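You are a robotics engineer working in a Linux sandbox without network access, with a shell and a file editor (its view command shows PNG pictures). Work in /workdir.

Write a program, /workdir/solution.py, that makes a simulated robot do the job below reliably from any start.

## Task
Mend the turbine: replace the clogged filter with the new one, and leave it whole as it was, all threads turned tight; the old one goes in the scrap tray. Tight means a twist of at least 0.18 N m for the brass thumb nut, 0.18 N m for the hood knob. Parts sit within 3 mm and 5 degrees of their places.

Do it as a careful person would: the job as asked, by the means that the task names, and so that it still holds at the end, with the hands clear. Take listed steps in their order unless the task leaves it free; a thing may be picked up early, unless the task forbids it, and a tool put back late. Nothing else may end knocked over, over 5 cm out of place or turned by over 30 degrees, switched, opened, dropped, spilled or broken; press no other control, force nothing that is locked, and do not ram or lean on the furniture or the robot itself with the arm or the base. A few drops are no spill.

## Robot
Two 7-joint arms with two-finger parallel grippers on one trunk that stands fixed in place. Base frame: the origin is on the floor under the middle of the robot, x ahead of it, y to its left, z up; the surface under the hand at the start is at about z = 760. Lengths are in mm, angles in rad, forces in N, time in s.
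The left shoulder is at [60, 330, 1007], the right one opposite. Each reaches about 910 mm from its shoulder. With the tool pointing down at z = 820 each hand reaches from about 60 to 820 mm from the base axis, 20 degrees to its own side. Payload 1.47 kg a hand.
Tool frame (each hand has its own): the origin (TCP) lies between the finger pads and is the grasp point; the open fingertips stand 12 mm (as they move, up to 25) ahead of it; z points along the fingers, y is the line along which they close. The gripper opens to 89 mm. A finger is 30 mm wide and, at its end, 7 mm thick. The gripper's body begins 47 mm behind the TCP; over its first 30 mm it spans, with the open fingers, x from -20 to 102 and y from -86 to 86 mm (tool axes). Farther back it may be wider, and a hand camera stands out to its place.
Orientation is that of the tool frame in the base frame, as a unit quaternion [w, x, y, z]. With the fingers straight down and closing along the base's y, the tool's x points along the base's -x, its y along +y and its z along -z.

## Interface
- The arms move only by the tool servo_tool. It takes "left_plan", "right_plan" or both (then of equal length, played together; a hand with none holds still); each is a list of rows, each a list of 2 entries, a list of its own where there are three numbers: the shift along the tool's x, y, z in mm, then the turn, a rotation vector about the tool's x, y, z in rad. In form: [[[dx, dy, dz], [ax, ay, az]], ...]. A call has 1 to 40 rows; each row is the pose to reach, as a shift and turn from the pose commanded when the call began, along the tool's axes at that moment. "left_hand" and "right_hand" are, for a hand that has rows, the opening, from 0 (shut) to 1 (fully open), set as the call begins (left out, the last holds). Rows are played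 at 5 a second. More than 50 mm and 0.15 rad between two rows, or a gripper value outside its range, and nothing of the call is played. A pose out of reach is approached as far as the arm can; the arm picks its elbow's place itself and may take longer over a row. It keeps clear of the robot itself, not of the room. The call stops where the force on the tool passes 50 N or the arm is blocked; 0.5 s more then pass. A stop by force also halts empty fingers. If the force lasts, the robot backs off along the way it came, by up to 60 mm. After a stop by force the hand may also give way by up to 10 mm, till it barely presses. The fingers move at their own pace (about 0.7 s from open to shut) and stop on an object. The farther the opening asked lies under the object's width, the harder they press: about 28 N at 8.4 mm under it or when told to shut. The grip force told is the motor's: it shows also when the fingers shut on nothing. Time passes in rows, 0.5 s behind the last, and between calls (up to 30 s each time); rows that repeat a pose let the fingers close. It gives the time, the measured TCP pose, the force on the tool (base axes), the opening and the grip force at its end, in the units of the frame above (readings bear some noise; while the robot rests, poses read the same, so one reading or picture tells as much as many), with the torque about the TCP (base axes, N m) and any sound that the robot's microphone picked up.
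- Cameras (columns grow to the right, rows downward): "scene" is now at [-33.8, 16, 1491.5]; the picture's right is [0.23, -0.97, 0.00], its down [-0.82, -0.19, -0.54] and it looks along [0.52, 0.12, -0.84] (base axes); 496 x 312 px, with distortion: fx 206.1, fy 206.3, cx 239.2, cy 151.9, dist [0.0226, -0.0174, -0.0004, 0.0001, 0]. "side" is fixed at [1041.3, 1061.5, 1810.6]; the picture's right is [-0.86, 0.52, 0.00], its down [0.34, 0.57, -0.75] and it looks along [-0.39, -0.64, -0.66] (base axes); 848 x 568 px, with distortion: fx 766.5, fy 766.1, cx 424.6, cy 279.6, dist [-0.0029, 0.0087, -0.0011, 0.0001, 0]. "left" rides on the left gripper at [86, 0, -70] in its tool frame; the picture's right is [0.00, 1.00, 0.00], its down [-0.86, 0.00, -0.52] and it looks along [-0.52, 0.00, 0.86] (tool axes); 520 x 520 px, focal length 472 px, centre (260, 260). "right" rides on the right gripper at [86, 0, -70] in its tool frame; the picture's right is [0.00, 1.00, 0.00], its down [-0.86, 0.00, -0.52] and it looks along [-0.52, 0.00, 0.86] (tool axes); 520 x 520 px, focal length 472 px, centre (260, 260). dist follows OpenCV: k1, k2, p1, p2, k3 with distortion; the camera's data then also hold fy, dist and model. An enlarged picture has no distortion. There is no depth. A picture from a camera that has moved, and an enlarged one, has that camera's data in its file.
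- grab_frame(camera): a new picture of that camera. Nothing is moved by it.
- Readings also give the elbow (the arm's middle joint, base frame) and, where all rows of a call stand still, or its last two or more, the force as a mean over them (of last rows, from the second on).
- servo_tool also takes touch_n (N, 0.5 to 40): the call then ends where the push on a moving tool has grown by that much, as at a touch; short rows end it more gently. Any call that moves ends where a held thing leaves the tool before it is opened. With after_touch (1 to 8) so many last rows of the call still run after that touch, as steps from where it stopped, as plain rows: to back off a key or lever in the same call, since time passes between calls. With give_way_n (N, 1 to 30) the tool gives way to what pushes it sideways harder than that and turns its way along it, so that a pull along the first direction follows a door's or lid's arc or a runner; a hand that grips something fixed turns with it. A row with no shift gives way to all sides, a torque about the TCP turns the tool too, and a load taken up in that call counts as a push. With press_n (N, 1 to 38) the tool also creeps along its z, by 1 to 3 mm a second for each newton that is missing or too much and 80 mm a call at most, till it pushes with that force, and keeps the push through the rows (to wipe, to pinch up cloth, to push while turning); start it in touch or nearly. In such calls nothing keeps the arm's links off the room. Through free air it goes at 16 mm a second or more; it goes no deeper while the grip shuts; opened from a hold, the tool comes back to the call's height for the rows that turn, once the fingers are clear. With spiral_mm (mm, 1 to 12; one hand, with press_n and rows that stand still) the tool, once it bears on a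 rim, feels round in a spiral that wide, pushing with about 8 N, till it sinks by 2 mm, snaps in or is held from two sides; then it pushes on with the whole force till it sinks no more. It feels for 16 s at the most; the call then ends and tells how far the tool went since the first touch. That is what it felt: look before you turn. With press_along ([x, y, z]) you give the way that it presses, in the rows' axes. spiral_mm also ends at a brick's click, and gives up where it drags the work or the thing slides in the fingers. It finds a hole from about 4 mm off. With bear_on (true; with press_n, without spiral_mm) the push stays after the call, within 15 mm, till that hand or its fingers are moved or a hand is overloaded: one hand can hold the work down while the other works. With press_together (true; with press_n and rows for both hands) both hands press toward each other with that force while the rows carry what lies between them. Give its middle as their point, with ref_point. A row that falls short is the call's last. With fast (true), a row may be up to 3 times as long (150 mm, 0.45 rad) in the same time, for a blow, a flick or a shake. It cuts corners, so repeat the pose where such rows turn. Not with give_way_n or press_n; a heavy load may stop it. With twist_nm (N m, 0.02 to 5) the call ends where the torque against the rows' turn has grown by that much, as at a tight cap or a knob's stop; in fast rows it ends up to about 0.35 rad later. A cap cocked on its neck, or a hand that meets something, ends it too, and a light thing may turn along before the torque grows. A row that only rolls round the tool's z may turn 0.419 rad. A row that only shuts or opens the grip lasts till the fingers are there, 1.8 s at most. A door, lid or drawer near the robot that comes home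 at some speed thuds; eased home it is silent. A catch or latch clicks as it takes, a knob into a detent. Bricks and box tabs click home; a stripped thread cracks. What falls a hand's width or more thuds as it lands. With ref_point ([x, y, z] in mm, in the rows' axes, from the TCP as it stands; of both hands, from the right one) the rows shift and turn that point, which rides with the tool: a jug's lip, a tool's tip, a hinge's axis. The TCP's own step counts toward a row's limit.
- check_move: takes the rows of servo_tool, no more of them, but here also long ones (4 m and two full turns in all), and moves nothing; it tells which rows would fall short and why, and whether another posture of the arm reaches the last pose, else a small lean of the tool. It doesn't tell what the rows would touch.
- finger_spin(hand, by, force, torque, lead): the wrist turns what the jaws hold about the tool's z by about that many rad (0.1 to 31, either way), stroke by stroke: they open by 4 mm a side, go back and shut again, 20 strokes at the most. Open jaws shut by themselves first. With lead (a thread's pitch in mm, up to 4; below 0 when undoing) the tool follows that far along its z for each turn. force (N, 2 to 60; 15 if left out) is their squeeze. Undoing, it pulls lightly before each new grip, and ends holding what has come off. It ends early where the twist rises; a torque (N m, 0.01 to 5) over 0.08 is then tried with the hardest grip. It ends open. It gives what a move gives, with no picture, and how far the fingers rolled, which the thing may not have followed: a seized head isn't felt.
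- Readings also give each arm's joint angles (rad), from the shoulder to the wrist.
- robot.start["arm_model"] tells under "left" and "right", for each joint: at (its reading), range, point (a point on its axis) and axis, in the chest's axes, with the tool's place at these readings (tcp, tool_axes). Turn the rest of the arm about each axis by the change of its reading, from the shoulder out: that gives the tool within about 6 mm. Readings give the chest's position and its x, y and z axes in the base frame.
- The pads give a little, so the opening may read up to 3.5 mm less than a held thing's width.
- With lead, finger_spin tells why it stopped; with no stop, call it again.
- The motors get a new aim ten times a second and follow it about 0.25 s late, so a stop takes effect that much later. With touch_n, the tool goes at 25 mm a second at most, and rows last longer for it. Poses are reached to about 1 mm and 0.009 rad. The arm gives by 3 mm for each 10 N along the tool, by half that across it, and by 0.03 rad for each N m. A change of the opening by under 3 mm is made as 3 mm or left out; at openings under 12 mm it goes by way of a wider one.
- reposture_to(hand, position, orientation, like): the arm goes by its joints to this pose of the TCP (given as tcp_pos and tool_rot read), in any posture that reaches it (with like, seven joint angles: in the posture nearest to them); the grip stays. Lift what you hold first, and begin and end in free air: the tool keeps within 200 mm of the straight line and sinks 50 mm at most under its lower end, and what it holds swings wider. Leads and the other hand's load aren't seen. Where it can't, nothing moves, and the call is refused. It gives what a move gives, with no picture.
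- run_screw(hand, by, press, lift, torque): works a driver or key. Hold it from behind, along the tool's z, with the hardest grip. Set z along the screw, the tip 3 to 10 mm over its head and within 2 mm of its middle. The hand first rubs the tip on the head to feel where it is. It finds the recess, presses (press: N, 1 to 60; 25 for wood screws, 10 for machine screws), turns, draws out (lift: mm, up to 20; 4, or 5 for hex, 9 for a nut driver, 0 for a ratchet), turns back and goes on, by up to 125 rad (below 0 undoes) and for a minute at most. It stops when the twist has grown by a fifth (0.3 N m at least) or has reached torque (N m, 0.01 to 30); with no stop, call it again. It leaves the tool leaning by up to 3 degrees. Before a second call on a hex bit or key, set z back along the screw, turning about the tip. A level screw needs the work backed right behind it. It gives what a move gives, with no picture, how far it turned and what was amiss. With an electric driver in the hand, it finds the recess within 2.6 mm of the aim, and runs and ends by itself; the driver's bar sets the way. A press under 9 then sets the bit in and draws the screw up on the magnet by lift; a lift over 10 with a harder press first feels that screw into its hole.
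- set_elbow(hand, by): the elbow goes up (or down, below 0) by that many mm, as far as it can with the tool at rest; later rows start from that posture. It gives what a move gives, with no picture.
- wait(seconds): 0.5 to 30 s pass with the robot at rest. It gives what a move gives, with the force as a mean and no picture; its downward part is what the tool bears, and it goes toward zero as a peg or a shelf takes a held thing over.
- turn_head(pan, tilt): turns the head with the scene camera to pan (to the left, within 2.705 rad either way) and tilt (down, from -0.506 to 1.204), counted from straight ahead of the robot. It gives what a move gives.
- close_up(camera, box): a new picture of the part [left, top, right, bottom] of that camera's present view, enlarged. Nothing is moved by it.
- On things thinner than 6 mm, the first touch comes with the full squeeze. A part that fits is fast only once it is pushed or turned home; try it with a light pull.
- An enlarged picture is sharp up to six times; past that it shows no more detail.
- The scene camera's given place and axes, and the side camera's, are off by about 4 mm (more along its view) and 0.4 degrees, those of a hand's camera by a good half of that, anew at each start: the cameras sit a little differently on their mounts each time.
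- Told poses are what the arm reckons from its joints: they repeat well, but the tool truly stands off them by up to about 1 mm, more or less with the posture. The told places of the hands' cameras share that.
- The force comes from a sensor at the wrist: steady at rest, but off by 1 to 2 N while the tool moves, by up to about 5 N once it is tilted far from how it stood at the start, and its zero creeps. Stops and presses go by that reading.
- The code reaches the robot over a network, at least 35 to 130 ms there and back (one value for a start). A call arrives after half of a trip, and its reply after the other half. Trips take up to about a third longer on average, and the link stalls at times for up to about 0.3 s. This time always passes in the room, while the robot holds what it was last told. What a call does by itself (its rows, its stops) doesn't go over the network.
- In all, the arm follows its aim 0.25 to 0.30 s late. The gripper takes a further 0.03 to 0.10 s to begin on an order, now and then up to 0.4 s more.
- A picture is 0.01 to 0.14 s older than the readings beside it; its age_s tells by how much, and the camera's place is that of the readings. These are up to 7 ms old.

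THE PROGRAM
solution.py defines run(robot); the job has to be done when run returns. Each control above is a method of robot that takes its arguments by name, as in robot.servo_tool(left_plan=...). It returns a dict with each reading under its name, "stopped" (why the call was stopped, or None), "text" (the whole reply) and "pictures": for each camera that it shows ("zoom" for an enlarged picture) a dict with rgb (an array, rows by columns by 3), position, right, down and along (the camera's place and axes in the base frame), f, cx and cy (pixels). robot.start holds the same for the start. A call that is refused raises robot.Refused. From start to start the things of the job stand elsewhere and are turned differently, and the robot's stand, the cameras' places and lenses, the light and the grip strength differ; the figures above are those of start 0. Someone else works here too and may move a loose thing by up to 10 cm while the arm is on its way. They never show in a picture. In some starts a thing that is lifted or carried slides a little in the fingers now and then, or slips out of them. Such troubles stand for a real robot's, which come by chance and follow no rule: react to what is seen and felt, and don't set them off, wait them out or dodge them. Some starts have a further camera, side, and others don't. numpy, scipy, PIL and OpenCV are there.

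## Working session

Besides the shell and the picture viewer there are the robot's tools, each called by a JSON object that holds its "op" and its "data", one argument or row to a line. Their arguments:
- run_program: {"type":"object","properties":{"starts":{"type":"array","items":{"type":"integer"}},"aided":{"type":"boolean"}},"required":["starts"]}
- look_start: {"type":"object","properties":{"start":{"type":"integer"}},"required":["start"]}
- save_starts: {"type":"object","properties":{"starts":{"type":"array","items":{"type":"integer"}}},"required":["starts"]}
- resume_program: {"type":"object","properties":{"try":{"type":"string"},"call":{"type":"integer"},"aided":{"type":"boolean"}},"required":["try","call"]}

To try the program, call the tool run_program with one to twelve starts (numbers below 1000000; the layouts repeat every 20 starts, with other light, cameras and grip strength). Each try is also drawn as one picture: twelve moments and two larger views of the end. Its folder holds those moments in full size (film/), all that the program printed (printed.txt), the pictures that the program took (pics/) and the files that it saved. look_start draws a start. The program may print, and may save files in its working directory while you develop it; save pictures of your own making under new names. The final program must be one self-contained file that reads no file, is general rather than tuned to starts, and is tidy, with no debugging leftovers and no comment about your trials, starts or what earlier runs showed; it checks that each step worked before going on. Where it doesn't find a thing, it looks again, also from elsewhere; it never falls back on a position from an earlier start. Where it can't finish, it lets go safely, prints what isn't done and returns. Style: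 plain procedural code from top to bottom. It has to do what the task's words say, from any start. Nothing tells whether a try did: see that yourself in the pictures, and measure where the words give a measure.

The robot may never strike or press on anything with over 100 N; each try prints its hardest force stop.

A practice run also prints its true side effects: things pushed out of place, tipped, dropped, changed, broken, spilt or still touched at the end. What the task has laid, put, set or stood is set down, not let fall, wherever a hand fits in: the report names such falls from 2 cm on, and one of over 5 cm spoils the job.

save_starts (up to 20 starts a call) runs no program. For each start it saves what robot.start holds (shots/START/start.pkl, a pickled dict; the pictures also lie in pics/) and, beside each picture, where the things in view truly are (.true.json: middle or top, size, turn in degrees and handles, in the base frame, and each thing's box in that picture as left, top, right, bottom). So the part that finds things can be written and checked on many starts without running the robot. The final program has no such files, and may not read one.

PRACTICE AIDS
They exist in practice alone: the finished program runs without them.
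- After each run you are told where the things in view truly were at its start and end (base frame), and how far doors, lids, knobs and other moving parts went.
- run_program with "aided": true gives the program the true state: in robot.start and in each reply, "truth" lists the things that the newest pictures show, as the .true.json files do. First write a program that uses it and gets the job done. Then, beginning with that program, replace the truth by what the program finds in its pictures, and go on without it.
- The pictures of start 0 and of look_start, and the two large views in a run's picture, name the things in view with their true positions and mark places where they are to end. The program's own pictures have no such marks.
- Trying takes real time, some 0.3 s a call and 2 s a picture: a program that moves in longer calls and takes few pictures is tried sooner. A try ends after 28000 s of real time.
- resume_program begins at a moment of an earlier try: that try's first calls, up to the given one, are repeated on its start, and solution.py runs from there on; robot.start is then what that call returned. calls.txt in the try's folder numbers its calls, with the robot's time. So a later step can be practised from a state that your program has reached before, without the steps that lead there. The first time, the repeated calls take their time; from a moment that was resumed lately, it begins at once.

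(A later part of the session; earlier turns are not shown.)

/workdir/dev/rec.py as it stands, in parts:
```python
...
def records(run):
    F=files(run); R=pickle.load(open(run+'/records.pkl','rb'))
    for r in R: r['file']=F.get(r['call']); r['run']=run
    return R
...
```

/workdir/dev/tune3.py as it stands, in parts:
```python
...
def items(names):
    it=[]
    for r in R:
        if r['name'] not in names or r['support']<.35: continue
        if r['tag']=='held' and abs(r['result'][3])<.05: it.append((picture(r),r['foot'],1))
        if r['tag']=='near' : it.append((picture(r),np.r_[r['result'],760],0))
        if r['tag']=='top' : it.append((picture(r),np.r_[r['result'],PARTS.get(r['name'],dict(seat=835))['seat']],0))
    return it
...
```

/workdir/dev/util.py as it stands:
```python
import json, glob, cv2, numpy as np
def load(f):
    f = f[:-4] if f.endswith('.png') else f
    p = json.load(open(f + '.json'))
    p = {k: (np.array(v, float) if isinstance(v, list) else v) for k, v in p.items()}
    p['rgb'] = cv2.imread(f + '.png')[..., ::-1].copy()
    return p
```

```bash
cd /workdir; grep -n -B9 -A14 'SETBACK the arm was' runs/053_start5045/log.txt | grep -v ' tilt [0-9.]* \[' | sed -E 's/ j [-0-9. ]+ F/ F/' | cut -c1-200; grep -E 'finge |tight' runs/053_start5045/log.txt | sed -E 's/ j [-0-9. ]+ F/ F/' | cut -c1-230 | tail -12; python3 - <<'EOF'
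import pickle,glob,numpy as np
V={}
for run in glob.glob('/workdir/runs/04[048]_*')+glob.glob('/workdir/runs/053_*'):
    try: R=pickle.load(open(run+'/records.pkl','rb'))
    except Exception: continue
    for r in R: V.setdefault((r['tag'],r['name']),[]).append((round(float(r['support']),2),run.split('start')[1]+'#%d'%r['call']))
for k,v in sorted(V.items()):
    if k[0] not in('far','scan'): print(k,len(v),'median',np.median([x for x,_ in v]),' '.join('%.2f %s'%x for x in sorted(v)[:3]))
EOF
```

```text
225-   #214 744s servo  [436.0, -496.9, 999.8] F [-0.3, -0.2, 0.0] Tz 0.0 w 88.8  
227-#215 744s far nut pic 215 [ 432.53 -441.87  766.4     0.      0.  ] support 0.8 
228-   #216 747s servo  [441.1, -443.4, 841.4] F [0.0, 0.3, 27.0] Tz 0.03 w 78.7  
230-#217 747s near nut pic 217 [ 432.74 -442.3   766.4     0.      0.  ] support 0.78 
231-#217 747s grip pose nut [ 432.74 -442.3   786.5    -2.09    0.     -0.  ] (array([ 0. ,  0. , 20.1]), np.float64(0.0)) room 26.45
232-   #218 753s servo  [447.8, -444.8, 848.1] F [7.5, -0.5, 33.0] Tz -0.03 w 50.4  
233-   #219 755s servo  [441.0, -443.7, 835.6] F [5.2, -1.8, 22.2] Tz -0.02 w 58.5 stopped in row 6 (right hand): the held thing left the tool; the commanded pose is now the measured one 
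234:#219 755s SETBACK the arm was stopped: stopped in row 6 (right hand): the held thing left the tool; the commanded pose is now the measured one
235-   #220 757s servo  [441.0, -443.2, 837.5] F [-1.6, 0.3, 3.8] Tz 0.01 w 75.9  
236-   #221 758s servo {'touch_n': 8.0} [440.6, -443.5, 859.0] F [-1.2, 0.2, 3.0] Tz 0.01 w 73.9  
237-   #222 760s servo  [440.8, -444.6, 859.9] F [-1.9, 0.2, 4.5] Tz 0.0 w 89.3  
238-   #223 765s servo  [471.8, -31.2, 1042.6] F [-0.4, -0.3, 0.1] Tz 0.0 w 88.8  
239-#224 765s case case pic 224 [475.13 -30.72   0.  ] support 0.73 
240-   #225 767s servo  [474.1, -31.0, 993.9] F [-0.3, -0.5, -0.1] Tz 0.0 w 88.8  
241-#226 767s tip tip pic 226 [474.22 -30.88 942.  ] support 0.44 
242-   #227 768s servo  [474.0, -31.0, 994.2] F [-0.3, -0.4, -0.1] Tz 0.0 w 88.8  
243-   #228 773s servo  [435.8, -496.8, 998.7] F [-0.2, -0.2, -0.1] Tz 0.0 w 88.8  
245-#229 773s far nut pic 229 [ 355.03 -427.97  766.4     0.      0.  ] support 0.69 
246-   #230 778s servo  [354.5, -428.2, 824.4] F [-0.2, -0.3, 0.1] Tz 0.0 w 88.8  
248-#231 778s near nut pic 231 [ 354.94 -428.    766.4     0.      0.  ] support 0.72 
   #88 396s finge {'by': -31, 'force': 15, 'torque': 0.08, 'lead': -1.25} [475.0, -30.1, 928.9] F [-0.3, -0.1, -0.2] Tz -0.01 w 40.9  {'fingers rolled': -14.486, 'strokes': 6}
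   #89 469s finge {'by': -31, 'force': 15, 'torque': 0.08, 'lead': -1.25} [475.0, -29.9, 932.3] F [-0.2, -0.1, 0.1] Tz -0.01 w 40.9  {'fingers rolled': -15.708, 'strokes': 6}
   #90 500s finge {'by': -31, 'force': 15, 'torque': 0.08, 'lead': -1.25} [474.5, -30.2, 938.5] F [-0.4, -0.4, -0.6] Tz -0.02 w 26.3 it has come off its thread and is still held {'fingers rolled': -5.934, 'strokes': 3}
   #247 884s finge {'by': 31, 'force': 15, 'torque': 0.3, 'lead': 1.25} [474.7, -30.9, 928.9] F [-0.2, -0.2, -0.1] Tz 0.0 w 41.7  {'fingers rolled': 20.071, 'strokes': 7}
   #248 944s finge {'by': 31, 'force': 15, 'torque': 0.3, 'lead': 1.25} [475.0, -29.9, 926.8] F [-0.1, -0.2, -0.1] Tz 0.0 w 42.0  {'fingers rolled': 15.533, 'strokes': 6}
   #249 977s finge {'by': 31, 'force': 15, 'torque': 0.3, 'lead': 1.25} [475.0, -30.1, 925.8] F [-0.2, -0.3, -0.1] Tz -0.01 w 41.2 the twist at the wrist rose to the torque asked for {'fingers rolled': 3.176, 'strokes': 4}
   #250 989s finge {'by': 1.0, 'force': 15, 'torque': 0.35, 'lead': 1.25} [475.3, -29.8, 925.8] F [-0.1, 0.1, 0.2] Tz 0.0 w 41.2 the twist at the wrist rose to the torque asked for {'fingers rolled': 0.017, 'strokes': 2}
#250 989s tight nut dz 1.3
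   #323 1200s finge {'by': 31, 'force': 15, 'torque': 0.3, 'lead': 1.0} [474.2, -29.7, 963.1] F [0.0, 0.0, -0.1] Tz 0.0 w 44.5  {'fingers rolled': 19.897, 'strokes': 7}
   #324 1266s finge {'by': 31, 'force': 15, 'torque': 0.3, 'lead': 1.0} [474.9, -30.9, 961.5] F [0.0, 0.0, 0.0] Tz 0.0 w 44.5 the twist at the wrist rose to the torque asked for {'fingers rolled': 13.02, 'strokes': 7}
   #325 1282s finge {'by': 1.0, 'force': 15, 'torque': 0.35, 'lead': 1.0} [475.1, -30.3, 961.4] F [0.0, -0.1, 0.0] Tz 0.0 w 44.0  {'fingers rolled': 0.977, 'strokes': 2}
#325 1282s tight knob dz 0.4
('calib', 'knob') 423 median 0.71 0.46 5017#33 0.50 5017#19 0.60 111#19
('case', 'case') 585 median 0.7 0.41 142#13 0.42 106#13 0.42 123#13
('check', 'case') 230 median 0.52 0.43 101#268 0.43 107#264 0.43 122#242
('held', 'hood') 90 median 0.59 0.49 5031#71 0.52 108#71 0.52 5017#71
('held', 'knob') 92 median 0.68 0.59 5017#53 0.61 5017#271 0.63 103#53
('held', 'new filter') 46 median 0.63 0.54 5018#160 0.56 100#174 0.57 5031#158
('held', 'nut') 91 median 0.74 0.63 117#208 0.63 5017#96 0.65 5046#229
('held', 'old filter') 48 median 0.66 0.61 141#149 0.61 5017#135 0.62 118#134
('held', 'plate') 90 median 0.6 0.53 160#115 0.53 5018#185 0.54 105#184
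('near', 'hood') 54 median 0.61 0.55 5017#238 0.56 110#243 0.57 100#78
('near', 'knob') 48 median 0.67 0.60 107#257 0.62 109#258 0.63 153#256
('near', 'new filter') 56 median 0.71 0.13 5079#153 0.16 115#152 0.59 5025#150
('near', 'nut') 57 median 0.75 0.00 103#204 0.02 102#198 0.66 133#215
('near', 'old filter') 2 median 0.7 0.67 141#142 0.73 141#158
('near', 'plate') 50 median 0.69 0.21 110#178 0.59 124#173 0.61 140#119
('scrapped', 'old filter') 93 median 0.75 0.69 5018#142 0.70 5025#140 0.70 5031#140
('tip', 'knob') 140 median 0.68 0.63 105#15 0.63 109#38 0.64 100#299
('tip', 'tip') 445 median 0.52 0.38 160#62 0.40 160#256 0.41 102#144
('top', 'hood') 93 median 0.54 0.48 112#264 0.49 101#256 0.49 112#64
('top', 'knob') 93 median 0.68 0.63 107#40 0.63 109#284 0.64 109#40
('top', 'new filter') 46 median 0.7 0.67 5031#170 0.68 100#186 0.68 135#172
('top', 'nut') 95 median 0.67 0.63 118#226 0.64 100#245 0.64 107#227
('top', 'old filter') 48 median 0.69 0.65 100#141 0.66 160#126 0.66 5017#126
('top', 'plate') 96 median 0.585 0.49 107#195 0.49 109#196 0.50 107#106
('tray', 'tray') 47 median 0.48 0.45 111#134 0.45 123#132 0.45 5031#133
```

```bash
cd /workdir && grep -E '^#' runs/053_start5045/log.txt | grep -E 'near|far|SETBACK|set down' | grep -v ' tilt [0-9.]* \[' | cut -c1-130; python3 dev/rec.py 420 3 053_start5045:215,217,229,$(grep -E 'far plate' runs/053_start5045/log.txt | head -1 | sed -E 's/^#([0-9]+).*/\1/'),$(grep -E 'far hood' runs/053_start5045/log.txt | head -1 | sed -E 's/^#([0-9]+).*/\1/'),$(grep -E 'far nut' runs/053_start5045/log.txt | head -1 | sed -E 's/^#([0-9]+).*/\1/') | tail -2
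```

```text
#55 263s set down knob [ 396.07 -357.83  760.  ] dz 0.15 tilt 0.0
#73 299s set down hood [ 516.07 -369.83  760.  ] dz -0.68 tilt 0.0
#93 505s SETBACK the nut slipped from the fingers
#112 545s set down nut [ 432.07 -441.83  760.  ] dz 0.4 tilt 0.0
#131 585s set down plate [ 516.07 -501.83  760.  ] dz -0.0 tilt 0.0
#151 626s set down old filter [ 488.17 -220.77  764.  ] dz -0.46 tilt 0.0
#162 640s far new filter pic 162 [354.46  53.22 782.5    0.     0.  ] support 0.76 
#164 642s near new filter pic 164 [354.11  52.87 782.5    0.     0.  ] support 0.7 
#187 688s far plate pic 187 [ 516.84 -501.12  767.      0.      0.  ] support 0.56 
#189 691s near plate pic 189 [ 517.1  -501.69  767.      0.      0.  ] support 0.74 
#215 744s far nut pic 215 [ 432.53 -441.87  766.4     0.      0.  ] support 0.8 
#217 747s near nut pic 217 [ 432.74 -442.3   766.4     0.      0.  ] support 0.78 
#219 755s SETBACK the arm was stopped: stopped in row 6 (right hand): the held thing left the tool; the commanded pose is now the 
#229 773s far nut pic 229 [ 355.03 -427.97  766.4     0.      0.  ] support 0.69 
#231 778s near nut pic 231 [ 354.94 -428.    766.4     0.      0.  ] support 0.72 
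#262 1003s far hood pic 262 [ 501.97 -465.84  809.5     0.      0.  ] support 0.6 
#264 1017s near hood pic 264 [ 501.36 -466.89  809.5     0.      0.  ] support 0.6 
#270 1030s SETBACK the hood slipped from the fingers
#280 1046s far hood pic 280 [ 486.13 -385.05  809.5     0.      0.  ] support 0.65 
#282 1048s near hood pic 282 [ 486.21 -385.05  809.5     0.      0.  ] support 0.61 
#305 1094s far knob pic 305 [ 396.51 -357.31  768.5     0.      0.  ] support 0.74 
#307 1098s near knob pic 307 [ 396.51 -357.08  768.5     0.      0.  ] support 0.64 
```

View /workdir/v1.png

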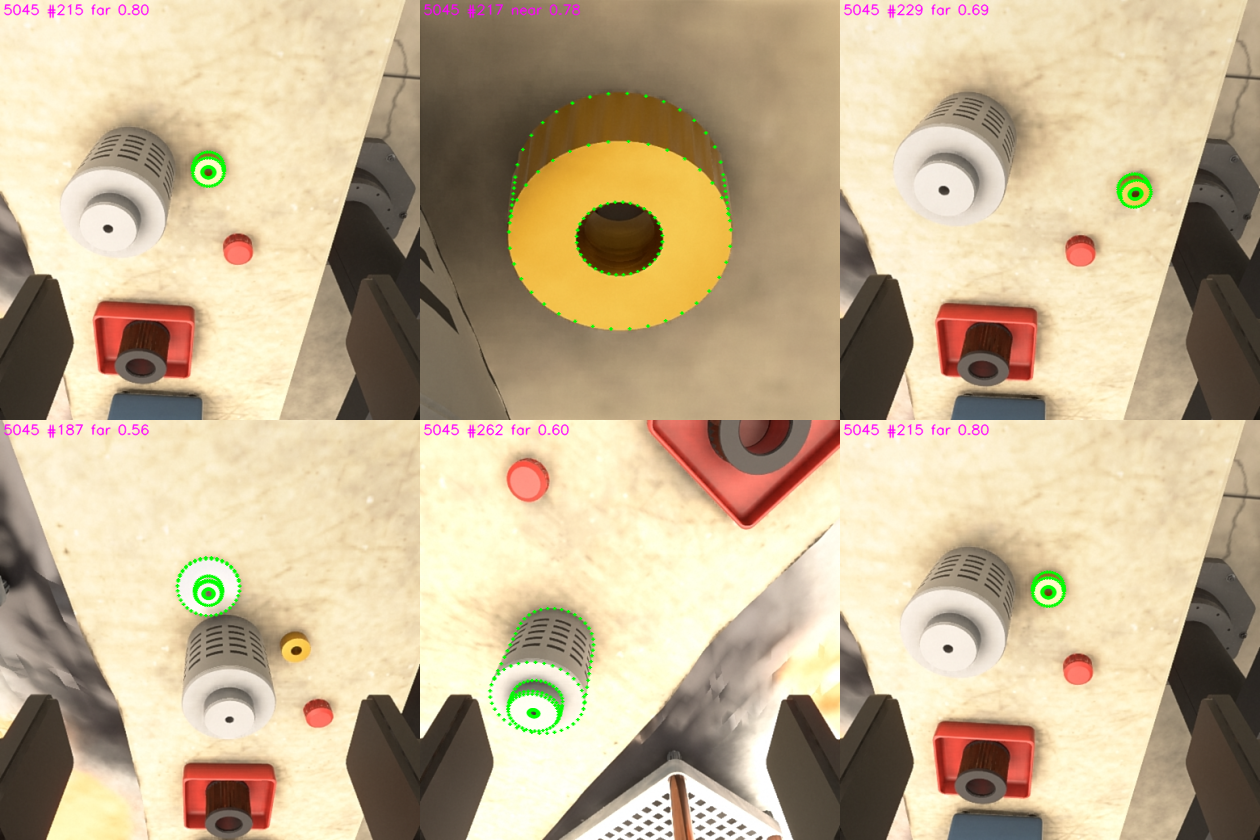

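```bash
cd /workdir && ls && wc -l src/*.py && cat dev/build.sh && cat src/a_head.py
```

```text
__pycache__
dev
g_scene.png
old
pics
runs
shots
solution.py
src
start0
v1.png
v2.png
  114 src/a_head.py
  295 src/b_see.py
  382 src/c_arm.py
  232 src/d_find.py
  364 src/e_job.py
 1387 total
#!/bin/bash
cd /workdir; cat src/[a-e]_*.py > dev/full.py
if [ "$1" = final ]; then sed '/^#DEV-BEGIN/,/^#DEV-END/d; /#DEV$/d' dev/full.py > solution.py; else cp dev/full.py solution.py; fi
python3 -m py_compile solution.py && wc -l solution.py
"""Mend the spray turbine: swap its clogged filter for the new one.

One hand takes the stack apart (knob, hood, nut, plate, filter), parks the parts on bare table, stands the old
filter in the scrap tray and builds the stack up again on the new filter. Things are found by fitting their
outlines to the edges in a picture. A part that slips or is moved is looked for, stood up and taken again.
Lengths are in mm, angles in rad, places in the base frame.
"""
from itertools import product

import cv2
import numpy as np
from scipy.ndimage import distance_transform_edt, label
from scipy.optimize import least_squares
from scipy.sparse import csr_matrix
from scipy.sparse.csgraph import dijkstra
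from scipy.spatial import cKDTree
from scipy.spatial.transform import Rotation

UP = np.array([0.0, 0.0, 1.0])
TABLE, TRAY_FLOOR, DECK, STUD_TIP, RACK_TOP = 760.0, 764.0, 835.0, 942.0, 970.0
SHOULDERS = {'left': np.array([60.0, 330.0]), 'right': np.array([60.0, -330.0])}
CAMERA = np.array([86.0, 0.0, -70.0])  # this and the next two in the tool's axes
FINGERTIPS = np.array([(-15, 0, 25), (15, 0, 25)])
BODY = np.array([(-20, 0, -28), (-36, 0, -47), (-53, 0, -75), (103, 0, -47)])  # corners that come lowest in a lean
PADS = 19.0  # how far ahead of the TCP a part is gripped
FULL_OPENING = 89.0
HOVER = 18.0  # how high a part is carried over the table
LEANS = (-1.35, 0.75)  # how far the tool may lean, camera up and camera down
EASY_REACH = 690.0  # how far from its shoulder a hand works upright over the table
PLAIN_POSTURE = [0.0, -0.2, 0.0, 1.7, 0.0, 1.6, 0.0]  # joint angles with the elbow up and the wrist untwisted
TWIST = 0.3  # N m, well over the 0.18 that counts as tight

# Turned shapes as corners (radius, level), from the underside round the outside to the top.
FILTER = [(16, 0), (27.55, 0), (27.85, 1.2), (27.85, 41.6), (27.85, 44.3), (27.55, 45), (16.4, 45), (16, 43.2)]
PLATE = [(4.5, 0), (27.75, 0), (27.75, 3), (11.9, 3), (11.9, 12.5), (11.4, 14), (4.5, 14)]
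NUT = [(5.28, 0), (13.6, 0), (13.6, 12.8), (5.28, 12.8)]
HOOD = [(4.3, 80.5), (34.8, 80.5), (35.8, 0), (37.5, 0), (37.05, 84.15), (19.8, 84.15), (19.8, 96.65), (18.95, 99),
        (3.62, 99)]
KNOB = [(3.6, 0), (14.6, 0), (14.45, 13.9), (10.95, 17), (0, 17)]
STUD_END = [(0, -8), (3, -8), (3, -1), (2, 0), (0, 0)]
HOOD_AND_KNOB = HOOD[:-1] + [(radius, level + 99) for radius, level in KNOB[1:]]

# seat: level of the foot when fitted; waist: how high over its foot it is gripped, and its width there;
# tilts: the ways it can come to rest; even: it looks the same either way up; thread: the length of its thread.
STANDING, LYING, PROPPED, INVERTED = 0.0, np.pi / 2, 2.47, np.pi
PARTS = {
    'old filter': dict(shape=FILTER, seat=839.0, waist=(39.5, 55.7), tilts=(STANDING, LYING), even=True),
    'new filter': dict(shape=FILTER, seat=839.0, waist=(39.5, 55.7), tilts=(STANDING, LYING), even=True, colour='grey'),
    'plate': dict(shape=PLATE, seat=884.0, waist=(10.0, 23.4), tilts=(STANDING, INVERTED), colour='grey'),
    'nut': dict(shape=NUT, seat=898.0, waist=(7.5, 27.5), tilts=(STANDING, LYING), even=True, colour='brass',
                pitch=1.25, thread=9.0),
    'hood': dict(shape=HOOD, seat=835.0, waist=(91.0, 39.6), tilts=(STANDING, LYING, INVERTED, PROPPED), colour='grey'),
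    'knob': dict(shape=KNOB, seat=934.0, waist=(8.0, 29.3), tilts=(STANDING, LYING, INVERTED), colour='red',
                 pitch=1.0, thread=6.0),
}

# Straight edges of the other things, about their own middles.
CASE_EDGES = [(-59, -79, 834), (59, -79, 834), (59, 79, 834), (-59, 79, 834), (-59, -79, 834)]
TRAY_EDGES = [(-54, -49, 785), (54, -49, 785), (54, 49, 785), (-54, 49, 785), (-54, -49, 785)]
LEAFLET_EDGES = [(96, -210, 761), (-96, -210, 761), (52, -210, 1025), (52, 210, 1025), (-96, 210, 761),
                 (-96, -210, 761)]

S = {}  # what is known of the arm and of the bench


class Setback(Exception):
    """A step did not work as it should."""
#DEV-BEGIN
import pickle, time, copy, sys
INJECT = 0; DEV = {}
LOG = open('log.txt', 'w'); REC = []; SNAP = {}
np.set_printoptions(suppress=True, precision=2, linewidth=250)
TRUE = {'old filter': 'clogged filter', 'new filter': 'new filter', 'plate': 'filter plate', 'nut': 'brass thumb nut', 'hood': 'filter hood', 'knob': 'hood knob', 'case': 'spray turbine'}
def note(*a):
    print('#%d %.0fs' % (S.get('calls', 0), S['reading']['clock']), *[round(float(x), 2) if isinstance(x, (float, np.floating)) else x for x in a], file=LOG, flush=True)
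def truth(name):
    for t in S.get('truth', []):
        if t['name'] == TRUE.get(name) and 'centre' in t:
            return 'TRUE %s tilt %s z %s' % (t['centre'], t['tilt'], t['foot_top_z'])
    return ''
def record(tag, name, pic, result, support, **more):
    REC.append(dict(call=pic['call'], tag=tag, name=name, result=np.array(result), support=support, pose=measured(), mount=S['mount'] * (S['hand'] == S['worker']), truth=S.get('truth'), stud=np.array(S.get('stud', 0)), head=pic.get('head'), **more))
    pickle.dump(REC, open('records.pkl', 'wb'))
    note(tag, name, 'pic', pic['call'], np.array(result), 'support', support, truth(name))
def dump():
    pickle.dump((SNAP, S.get('map')), open('snap.pkl', 'wb'))
class Spy:
    def __init__(self, robot): self.robot, self.start, self.Refused = robot, robot.start, robot.Refused
    def __getattr__(self, name):
        def call(**kw):
            SNAP[S.get('calls', 0)] = copy.deepcopy({k: v for k, v in S.items() if k not in ('robot', 'reading', 'map', 'head view', 'truth')})
            if INJECT and 'rng' not in DEV:
                DEV['rng'] = np.random.default_rng(int(self.start['pictures']['scene']['rgb'].sum()))
                DEV['steps'] = set(DEV['rng'].choice(np.arange(1, 11), INJECT, replace=False).tolist())
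            if INJECT and name == 'servo_tool' and S['held'] and S.get('step') in DEV['steps'] and len(kw) == 1 and len(kw[S['hand'] + '_plan']) > 7 and sys._getframe(2).f_code.co_name == 'follow':
                DEV['steps'].discard(S['step']); key = S['hand'] + '_plan'; plan = kw[key]; k = int(DEV['rng'].integers(0, len(plan) - 2))
                self.robot.servo_tool(**{key: plan[:k + 1]})
                back = Rotation.from_rotvec(plan[k][1]).inv()
                rest = [[back.apply(np.subtract(p[0], plan[k][0]) * 0.5).tolist(), [0, 0, 0]] for p in plan[k + 1:k + 3]]
                self.robot.servo_tool(**{key: rest, S['hand'] + '_hand': min((S['width'] + 12) / 89, 1.0)})
                r = dict(self.robot.servo_tool(**{key: [[[0, 0, 0], [0, 0, 0]]]}), stopped='the thing left the tool'); S['calls'] += 3
                note('INJECTED', S['held'], 'row', k, 'of', len(plan), r[S['hand'] + '_tcp_pos'])
                return r
            r = getattr(self.robot, name)(**kw); S['calls'] = S.get('calls', 0) + 1
            if r.get('pictures'):
                S['truth'] = r.get('truth', [])
                for p in r['pictures'].values(): p['call'] = S['calls']
            if name in ('servo_tool', 'finger_spin', 'wait') and 'hand' in S:
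                h = S['hand']
                extra = {k: v for k, v in r.items() if not k.startswith(('left', 'right', 'chest', 'head', 'text', 'pictures', 'truth', 'clock', 'stopped', 'arm_model'))}
                print('   #%d %.0fs' % (S['calls'], r['clock']), name[:5], {k: v for k, v in kw.items() if not k.endswith(('plan', 'hand'))} or '', r[h + '_tcp_pos'], 'j', ' '.join('%.1f' % a for a in r[h + '_joint angles']), 'F', r[h + '_ft_force'], 'Tz', r[h + '_wrist_torque'][2], 'w', r[h + '_width'], (r['stopped'] or '')[:120], extra or '', file=LOG, flush=True)
            return r
        return call
#DEV-END
```

```bash
cd /workdir && cat src/b_see.py
```

```text
# ---------------------------------------------------------------- shapes
# The place of a part is (x, y, z of its middle, tilt of its axis, bearing toward which its top is tilted).

def radius_of(shape):
    return max(radius for radius, _ in shape)


def height_of(shape):
    return max(level for _, level in shape)


def size_of(shape):
    """How far a shape extends from its middle."""
    return np.hypot(radius_of(shape), height_of(shape) / 2)


def girth_of(shape):
    """The level and the width of a shape's widest stretch."""
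    levels = [level for radius, level in shape if radius > radius_of(shape) - 0.6]
    return (min(levels) + max(levels)) / 2, 2 * radius_of(shape)


def rise_of(shape, tilt):
    """How high the middle of a tilted shape is over its lowest point."""
    middle = height_of(shape) / 2
    return np.max([radius * abs(np.sin(tilt)) + (middle - level) * np.cos(tilt) for radius, level in shape], 0)


def axis_of(place):
    tilt, bearing = place[..., 3], place[..., 4]
    return np.stack([np.sin(tilt) * np.cos(bearing), np.sin(tilt) * np.sin(bearing), np.cos(tilt)], -1)


def standing(shape, foot):
    return np.r_[foot + height_of(shape) / 2 * UP, STANDING, 0.0]


def around(xy, radius, *levels):
    """Points on level circles."""
    angles = np.arange(12) * np.pi / 6
    return np.array([[xy[0] + radius * np.cos(a), xy[1] + radius * np.sin(a), z] for a in angles for z in levels])


def shell(shape, place):
    """Points on the rims of a turned shape."""
    rims = np.vstack([around((0, 0), radius, level) for radius, level in shape])
    return place[:3] + Rotation.from_euler('yz', place[3:]).apply(rims - height_of(shape) / 2 * UP)


def grid(centre, span, step):
    axes = [c + s * np.arange(-np.ceil(w / s), np.ceil(w / s) + 1) for c, w, s in np.broadcast(centre, span, step)]
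    return np.stack(np.meshgrid(*axes, indexing='ij'), -1).reshape(-1, len(axes))


def turned_outline(shape, feet, axes, eye, count=36):
    """Rims and flanks of a turned shape at many places: points, tangents, and which of them the eye sees."""
    corners = np.array(shape, float)
    bore = max(corners[0, 0], corners[-1, 0])
    sides = np.roll(corners, -1, 0) - corners
    axes = np.broadcast_to(axes, feet.shape)
    high = ((eye - feet) * axes).sum(1, keepdims=True)
    toward = eye - feet - high * axes
    far = np.linalg.norm(toward, axis=1, keepdims=True) + 1e-6
    curves = []
    for (radius, level), after, before in zip(corners, sides, np.roll(sides, 1, 0)):
        angle = (np.arange(count) + 0.5) * 2 * np.pi / count
        faces = [side[1] * (far * np.cos(angle) - radius) > side[0] * (high - level) for side in (after, before)]
        if radius <= bore:
            seen = faces[0 if level == corners[0, 1] else 1] & (radius > 0)
        elif before[0] * after[1] > before[1] * after[0]:
            seen = faces[0] | faces[1]
        else:
            seen = faces[0] & faces[1]
        curves.append(np.broadcast_arrays(angle, radius, level, seen, False))
        if abs(after[0]) < 0.5 and after[1] > 5:
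            dots = count // 4 if abs(axes[:, 2]).min() > 0.85 else int(count * after[1] / height_of(shape))
            angle = np.arccos(np.minimum(radius / far, 1)) * np.repeat([-1, 1], dots)
            along = np.tile(np.arange(dots) + 0.5, 2) / dots
            curves.append(np.broadcast_arrays(angle, radius + after[0] * along, level + after[1] * along,
                                              far > radius, True))
    columns = [np.hstack(column) for column in zip(*curves)]
    angle, radius, level, seen, flank = (column[:, columns[3].any(0)] for column in columns)
    x, y = radius * np.cos(angle), radius * np.sin(angle)
    mouth = corners[:, 1].argmin()  # the corners up to this one lie in a hollow
    hollow = np.isin(radius, corners[:mouth + 1, 0]) & (mouth > 0)
    seen &= ~hollow | (high < 0)
    for disc_radius, disc_level in corners[corners[:, 0] > bore]:
        share = (disc_level - level) / (high - level + 1e-9)
        beside = np.hypot(x + share * (far - x), y - share * y) > disc_radius - 0.1
        seen &= np.where(hollow, ~beside, beside | (radius == bore)) | (share <= 0) | (share > 1)
    basis = np.stack([toward / far, np.cross(axes, toward / far), axes], 1)
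    tangents = np.stack([-y / radius * ~flank, x / radius * ~flank, flank], -1)
    return feet[:, None] + np.stack([x, y, level], -1) @ basis, tangents @ basis, seen


def straight_outline(edges, places, count=24):
    """The same for a chain of straight edges at many places (x, y, turn)."""
    corners = np.array(edges, float)
    ways = np.diff(corners, axis=0)
    points = (corners[:-1, None] + ways[:, None] * ((np.arange(count) + 0.5) / count)[:, None]).reshape(-1, 3)
    tangents = np.repeat(ways / np.linalg.norm(ways, axis=1, keepdims=True), count, 0)
    turns = Rotation.from_rotvec(-places[:, 2:] * UP).as_matrix()
    return points @ turns + (places * [1, 1, 0])[:, None], tangents @ turns, np.ones((len(places), len(points)), bool)


# ---------------------------------------------------------------- fitting outlines to pictures

def project(pic, points):
    offset = np.asarray(points, float) - pic['position']
    scale = pic['f'] / np.maximum(offset @ pic['along'], 1.0)
    return np.stack([pic['cx'] - 0.5 + scale * (offset @ pic['right']),
                     pic['cy'] - 0.5 + scale * (offset @ pic['down'])], -1)


def sample(image, pixels):
    pixels = pixels.astype(np.float32)
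    return cv2.remap(image, pixels[..., 0], pixels[..., 1], cv2.INTER_LINEAR)


def log_colour(pic):
    return np.log(cv2.GaussianBlur(pic['rgb'].astype(np.float32), (0, 0), 1.3) + 12)


def tints(pic):
    """How blue, how red and how brassy each pixel is."""
    red, green, blue = np.moveaxis(log_colour(pic), -1, 0)
    return dict(blue=blue - red, red=np.minimum(red - green, red + blue - 2 * green),
                brass=np.minimum(red, green) - blue)


def colour_mask(pic, colour):
    masks = {name: tint > (0.18 if name == 'red' else 0.3) for name, tint in tints(pic).items()}
    masks['grey'] = ~np.any(list(masks.values()), 0)
    return masks[colour].astype(np.float32)


def coloured_patch(pic, colour, level, size):
    """The middle of the square before the robot, at this level, that has most of this colour."""
    cells, tint = grid([500, 0, level], (400, 500, 0), 5.0).reshape(161, -1, 3), tints(pic)[colour]
    plan = sample(np.clip(tint - np.median(tint), 0, 0.5), project(pic, cells))
    mean = cv2.blur(plan, (size // 5, size // 5), borderType=cv2.BORDER_CONSTANT)
    return cells.reshape(-1, 3)[mean.argmax(), :2]


def edge_field(pic, blur):
    """For each pixel the doubled direction of its edge, as a vector whose length tells how clear the edge is."""
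    key = ('edges', round(2 * np.log2(max(blur, 1.0))))
    if key not in pic:
        blur = 2 ** (key[1] / 2)
        smooth = cv2.GaussianBlur(16 * np.sqrt(pic['rgb'].astype(np.float32) + 4), (0, 0), blur)
        du, dv = (cv2.Sobel(smooth, -1, *order) * blur / 8 for order in ((1, 0), (0, 1)))
        uu, vv, uv = (du * du).mean(2), (dv * dv).mean(2), (du * dv).mean(2)
        strength = np.sqrt(uu + vv)
        gain = (0.6 + 0.4 * strength / (strength + 12)) / (uu + vv + 1)
        pic[key] = np.dstack([(uu - vv) * gain, 2 * uv * gain]).astype(np.float32)
    return pic[key]


def edge_support(pic, outline, blur):
    """For each outline, about the share of it that lies along edges of the picture."""
    points, tangents, seen = outline
    pixels = project(pic, points)
    du, dv = np.moveaxis(project(pic, points + 0.2 * tangents) - pixels, -1, 0)
    shown = seen & (pixels > 1).all(-1) & (pixels < np.subtract(pic['rgb'].shape[1::-1], 2)).all(-1)
    field = sample(edge_field(pic, blur), pixels)
    length = np.hypot(du, dv) + 1e-6
    match = (field[..., 0] * (dv * dv - du * du) - field[..., 1] * 2 * du * dv) / length
    return (match * shown).sum(1) / np.maximum((length * shown).sum(1), 0.7 * (length * seen).sum(1) + 1e-6)


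def fit(pic, model, centre, span, step, weight=None):
    """Search the model's parameters from coarse to fine; return the best ones and their support.

    The weight, if given, tells beforehand how plausible each guess is."""
    step = np.broadcast_to(step, len(centre)).astype(float)
    depth = np.linalg.norm(model(np.array([centre], float))[0][0].mean(0) - pic['position'])
    guesses = grid(centre, span, step)
    while True:
        support = weight(guesses) if weight else np.ones(len(guesses))
        pixels = step[0] * pic['f'] / depth
        plausible = np.flatnonzero(support)
        for first in range(0, len(plausible), 1500):
            batch = plausible[first:first + 1500]
            support[batch] *= edge_support(pic, model(guesses[batch]), pixels / 2)
        best = guesses[np.argsort(-support)[:60]]
        if pixels < 0.5:
            return best[0], support.max()
        step = step / 2
        neighbours = best[:, None] + grid(0, step * (np.asarray(span) > 0), step)
        guesses = np.unique(neighbours.reshape(-1, len(step)).round(6), axis=0)


def fit_upright(pic, shape, near, span, rise=0.0):
    """The foot of an upright turned shape, up to span beside near and up to rise over or under it."""
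    step = min(span / 4, radius_of(shape) / 7)
    return fit(pic, lambda feet: turned_outline(shape, feet, UP, pic['position']), near, (span, span, rise), step)


def fit_floating(pic, shape, near, span):
    """The foot of an upright turned shape whose distance is told by its size."""
    middle = near + height_of(shape) / 2 * UP - pic['position']
    ray = middle / np.linalg.norm(middle)
    basis = np.array([pic['right'], np.cross(ray, pic['right']), ray])
    step = radius_of(shape) / 20
    best, support = fit(pic, lambda shifts: turned_outline(shape, near + shifts @ basis, UP, pic['position']),
                        np.zeros(3), (span, span, 8), (step, step, 4))
    return near + best @ basis, support


def fit_straight(pic, edges, near, span, turn_span):
    """Place and turn of a thing with straight edges."""
    step = min(span / 4, 6.0)
    size = np.abs(np.array(edges)[:, :2]).max()
    return fit(pic, lambda places: straight_outline(edges, places), near, (span, span, turn_span),
               (step, step, step / size))


def likely_pixels(pic, name, near):
    """For each pixel, how well the middle of this part could lie there: its colour fits and no leaflet is before it."""
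    part = PARTS[name]
    likely = np.ones(pic['rgb'].shape[:2], np.float32)
    if 'colour' in part:
        size = radius_of(part['shape']) * pic['f'] / np.linalg.norm(np.r_[near[:2], TABLE] - pic['position'])
        glare = pic['rgb'][..., 1] > 248
        share = cv2.GaussianBlur(np.maximum(colour_mask(pic, part['colour']), glare), (0, 0), size / 2)
        likely = np.clip(5 * share - (2.5 if part['colour'] == 'grey' else 0.5), 0, 1)
    return cv2.fillConvexPoly(likely, cv2.convexHull(project(pic, leaflet_stand()).astype(np.int32)), 0)


def fit_resting(pic, name, near, span):
    """The place of a part that rests on the bench, freely or leaning on something, up to span from near."""
    part, shape = PARTS[name], PARTS[name]['shape']
    taken = [(place[:2], radius_of(PARTS[other]['shape'])) for other, place in S['loose'].items() if other != name]
    likely, props = likely_pixels(pic, name, near), cKDTree(obstacles(skip=name)[:, :2])

    def places(guesses):
        tilts = tilt + guesses[:, 2]
        return np.c_[guesses[:, :2], surface(guesses[:, :2]) + rise_of(shape, tilts), tilts, guesses[:, 3]]

    def model(guesses):
        middles = places(guesses)
        axes = axis_of(middles)
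        return turned_outline(shape, middles[:, :3] - height_of(shape) / 2 * axes, axes, pic['position'])

    def weight(guesses):
        spots = guesses[:, :2]
        free = [np.linalg.norm(spots - xy, axis=1) > r + 4 for xy, r in taken + [(S['stud'], radius_of(shape))]]
        free += [spots[:, 0] > S['edge'] - 15, spots[:, 0] < S['racks']]
        if play:
            free += [props.query(spots)[0] < size_of(shape), abs(guesses[:, 2]) < play + 0.1]
        column, row = np.round(project(pic, places(guesses)[:, :3])).astype(int).T
        shown = (column >= 0) & (column < likely.shape[1]) & (row >= 0) & (row < likely.shape[0])
        nearness = 1 - 0.0015 * np.linalg.norm(spots - near[:2], axis=1)
        return np.all(free + [shown], 0) * likely[row * shown, column * shown] * nearness

    best, best_support = None, -1.0
    for tilt, play in [(tilt, 0.0) for tilt in part['tilts']] + [(0.8, 0.5) if part.get('even') else (LYING, 1.25)]:
        aslant = STANDING < tilt < INVERTED
        step = min(span / 5, radius_of(shape) / (4 if play else 5 if aslant else 7))
        guess, support = fit(pic, model, (*near[:2], 0, 0), (span, span, play, np.pi * aslant),
                             (step, step, 0.25, 0.3 if play else 0.2), weight)
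        note('      tilt', tilt, guess, support) #DEV
        if support > 1.15 * best_support:
            best, best_support = places(guess[None])[0], support
        if best_support > (0.5 if tilt == part['tilts'][-1] else 0.6 if tilt == STANDING else 1.0):
            break
    if part.get('even') and axis_of(best) @ axis_of(S['loose'][name]) < -0.1:
        best[3:] = np.pi - best[3], best[4] + np.pi
    return best, best_support


def fit_held(pic, pose, name):
    """The middle of an upright part between the fingers, in the tool's axes, and its pitch toward the camera."""
    shape, axes = PARTS[name]['shape'], attitude(pose)
    height = height_of(shape)
    top = np.array([S['grip'][0][0], 0, S['grip'][0][2] - height / 2])
    ray = (top - CAMERA) / np.linalg.norm(top - CAMERA)
    basis = np.array([[ray[2], 0, -ray[0]], [0, 1, 0], ray])

    def in_tool(guesses):
        pitch = guesses[:, 3]
        axis = np.stack([np.sin(pitch), 0 * pitch, -np.cos(pitch)], -1)
        return top + guesses[:, :3] @ basis - height * axis, axis

    def model(guesses):
        feet, part_axes = in_tool(guesses)
        return turned_outline(shape, pose[:3] + feet @ axes.T, part_axes @ axes.T, pic['position'])

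    pitch = np.clip(S['grip'][1], -0.3, 0.3)
    best, support = fit(pic, model, (0, 0, 0, pitch), (10, 0.8, 12, 0.36), (0.8, 0.8, 3.0, 0.06))
    foot, axis = in_tool(best[None])
    record('held', name, pic, np.r_[best[:3] @ basis, best[3]], support, foot=pose[:3] + axes @ foot[0], axis=axes @ axis[0]) #DEV
    return (foot[0] + height / 2 * axis[0], best[3]), support
```

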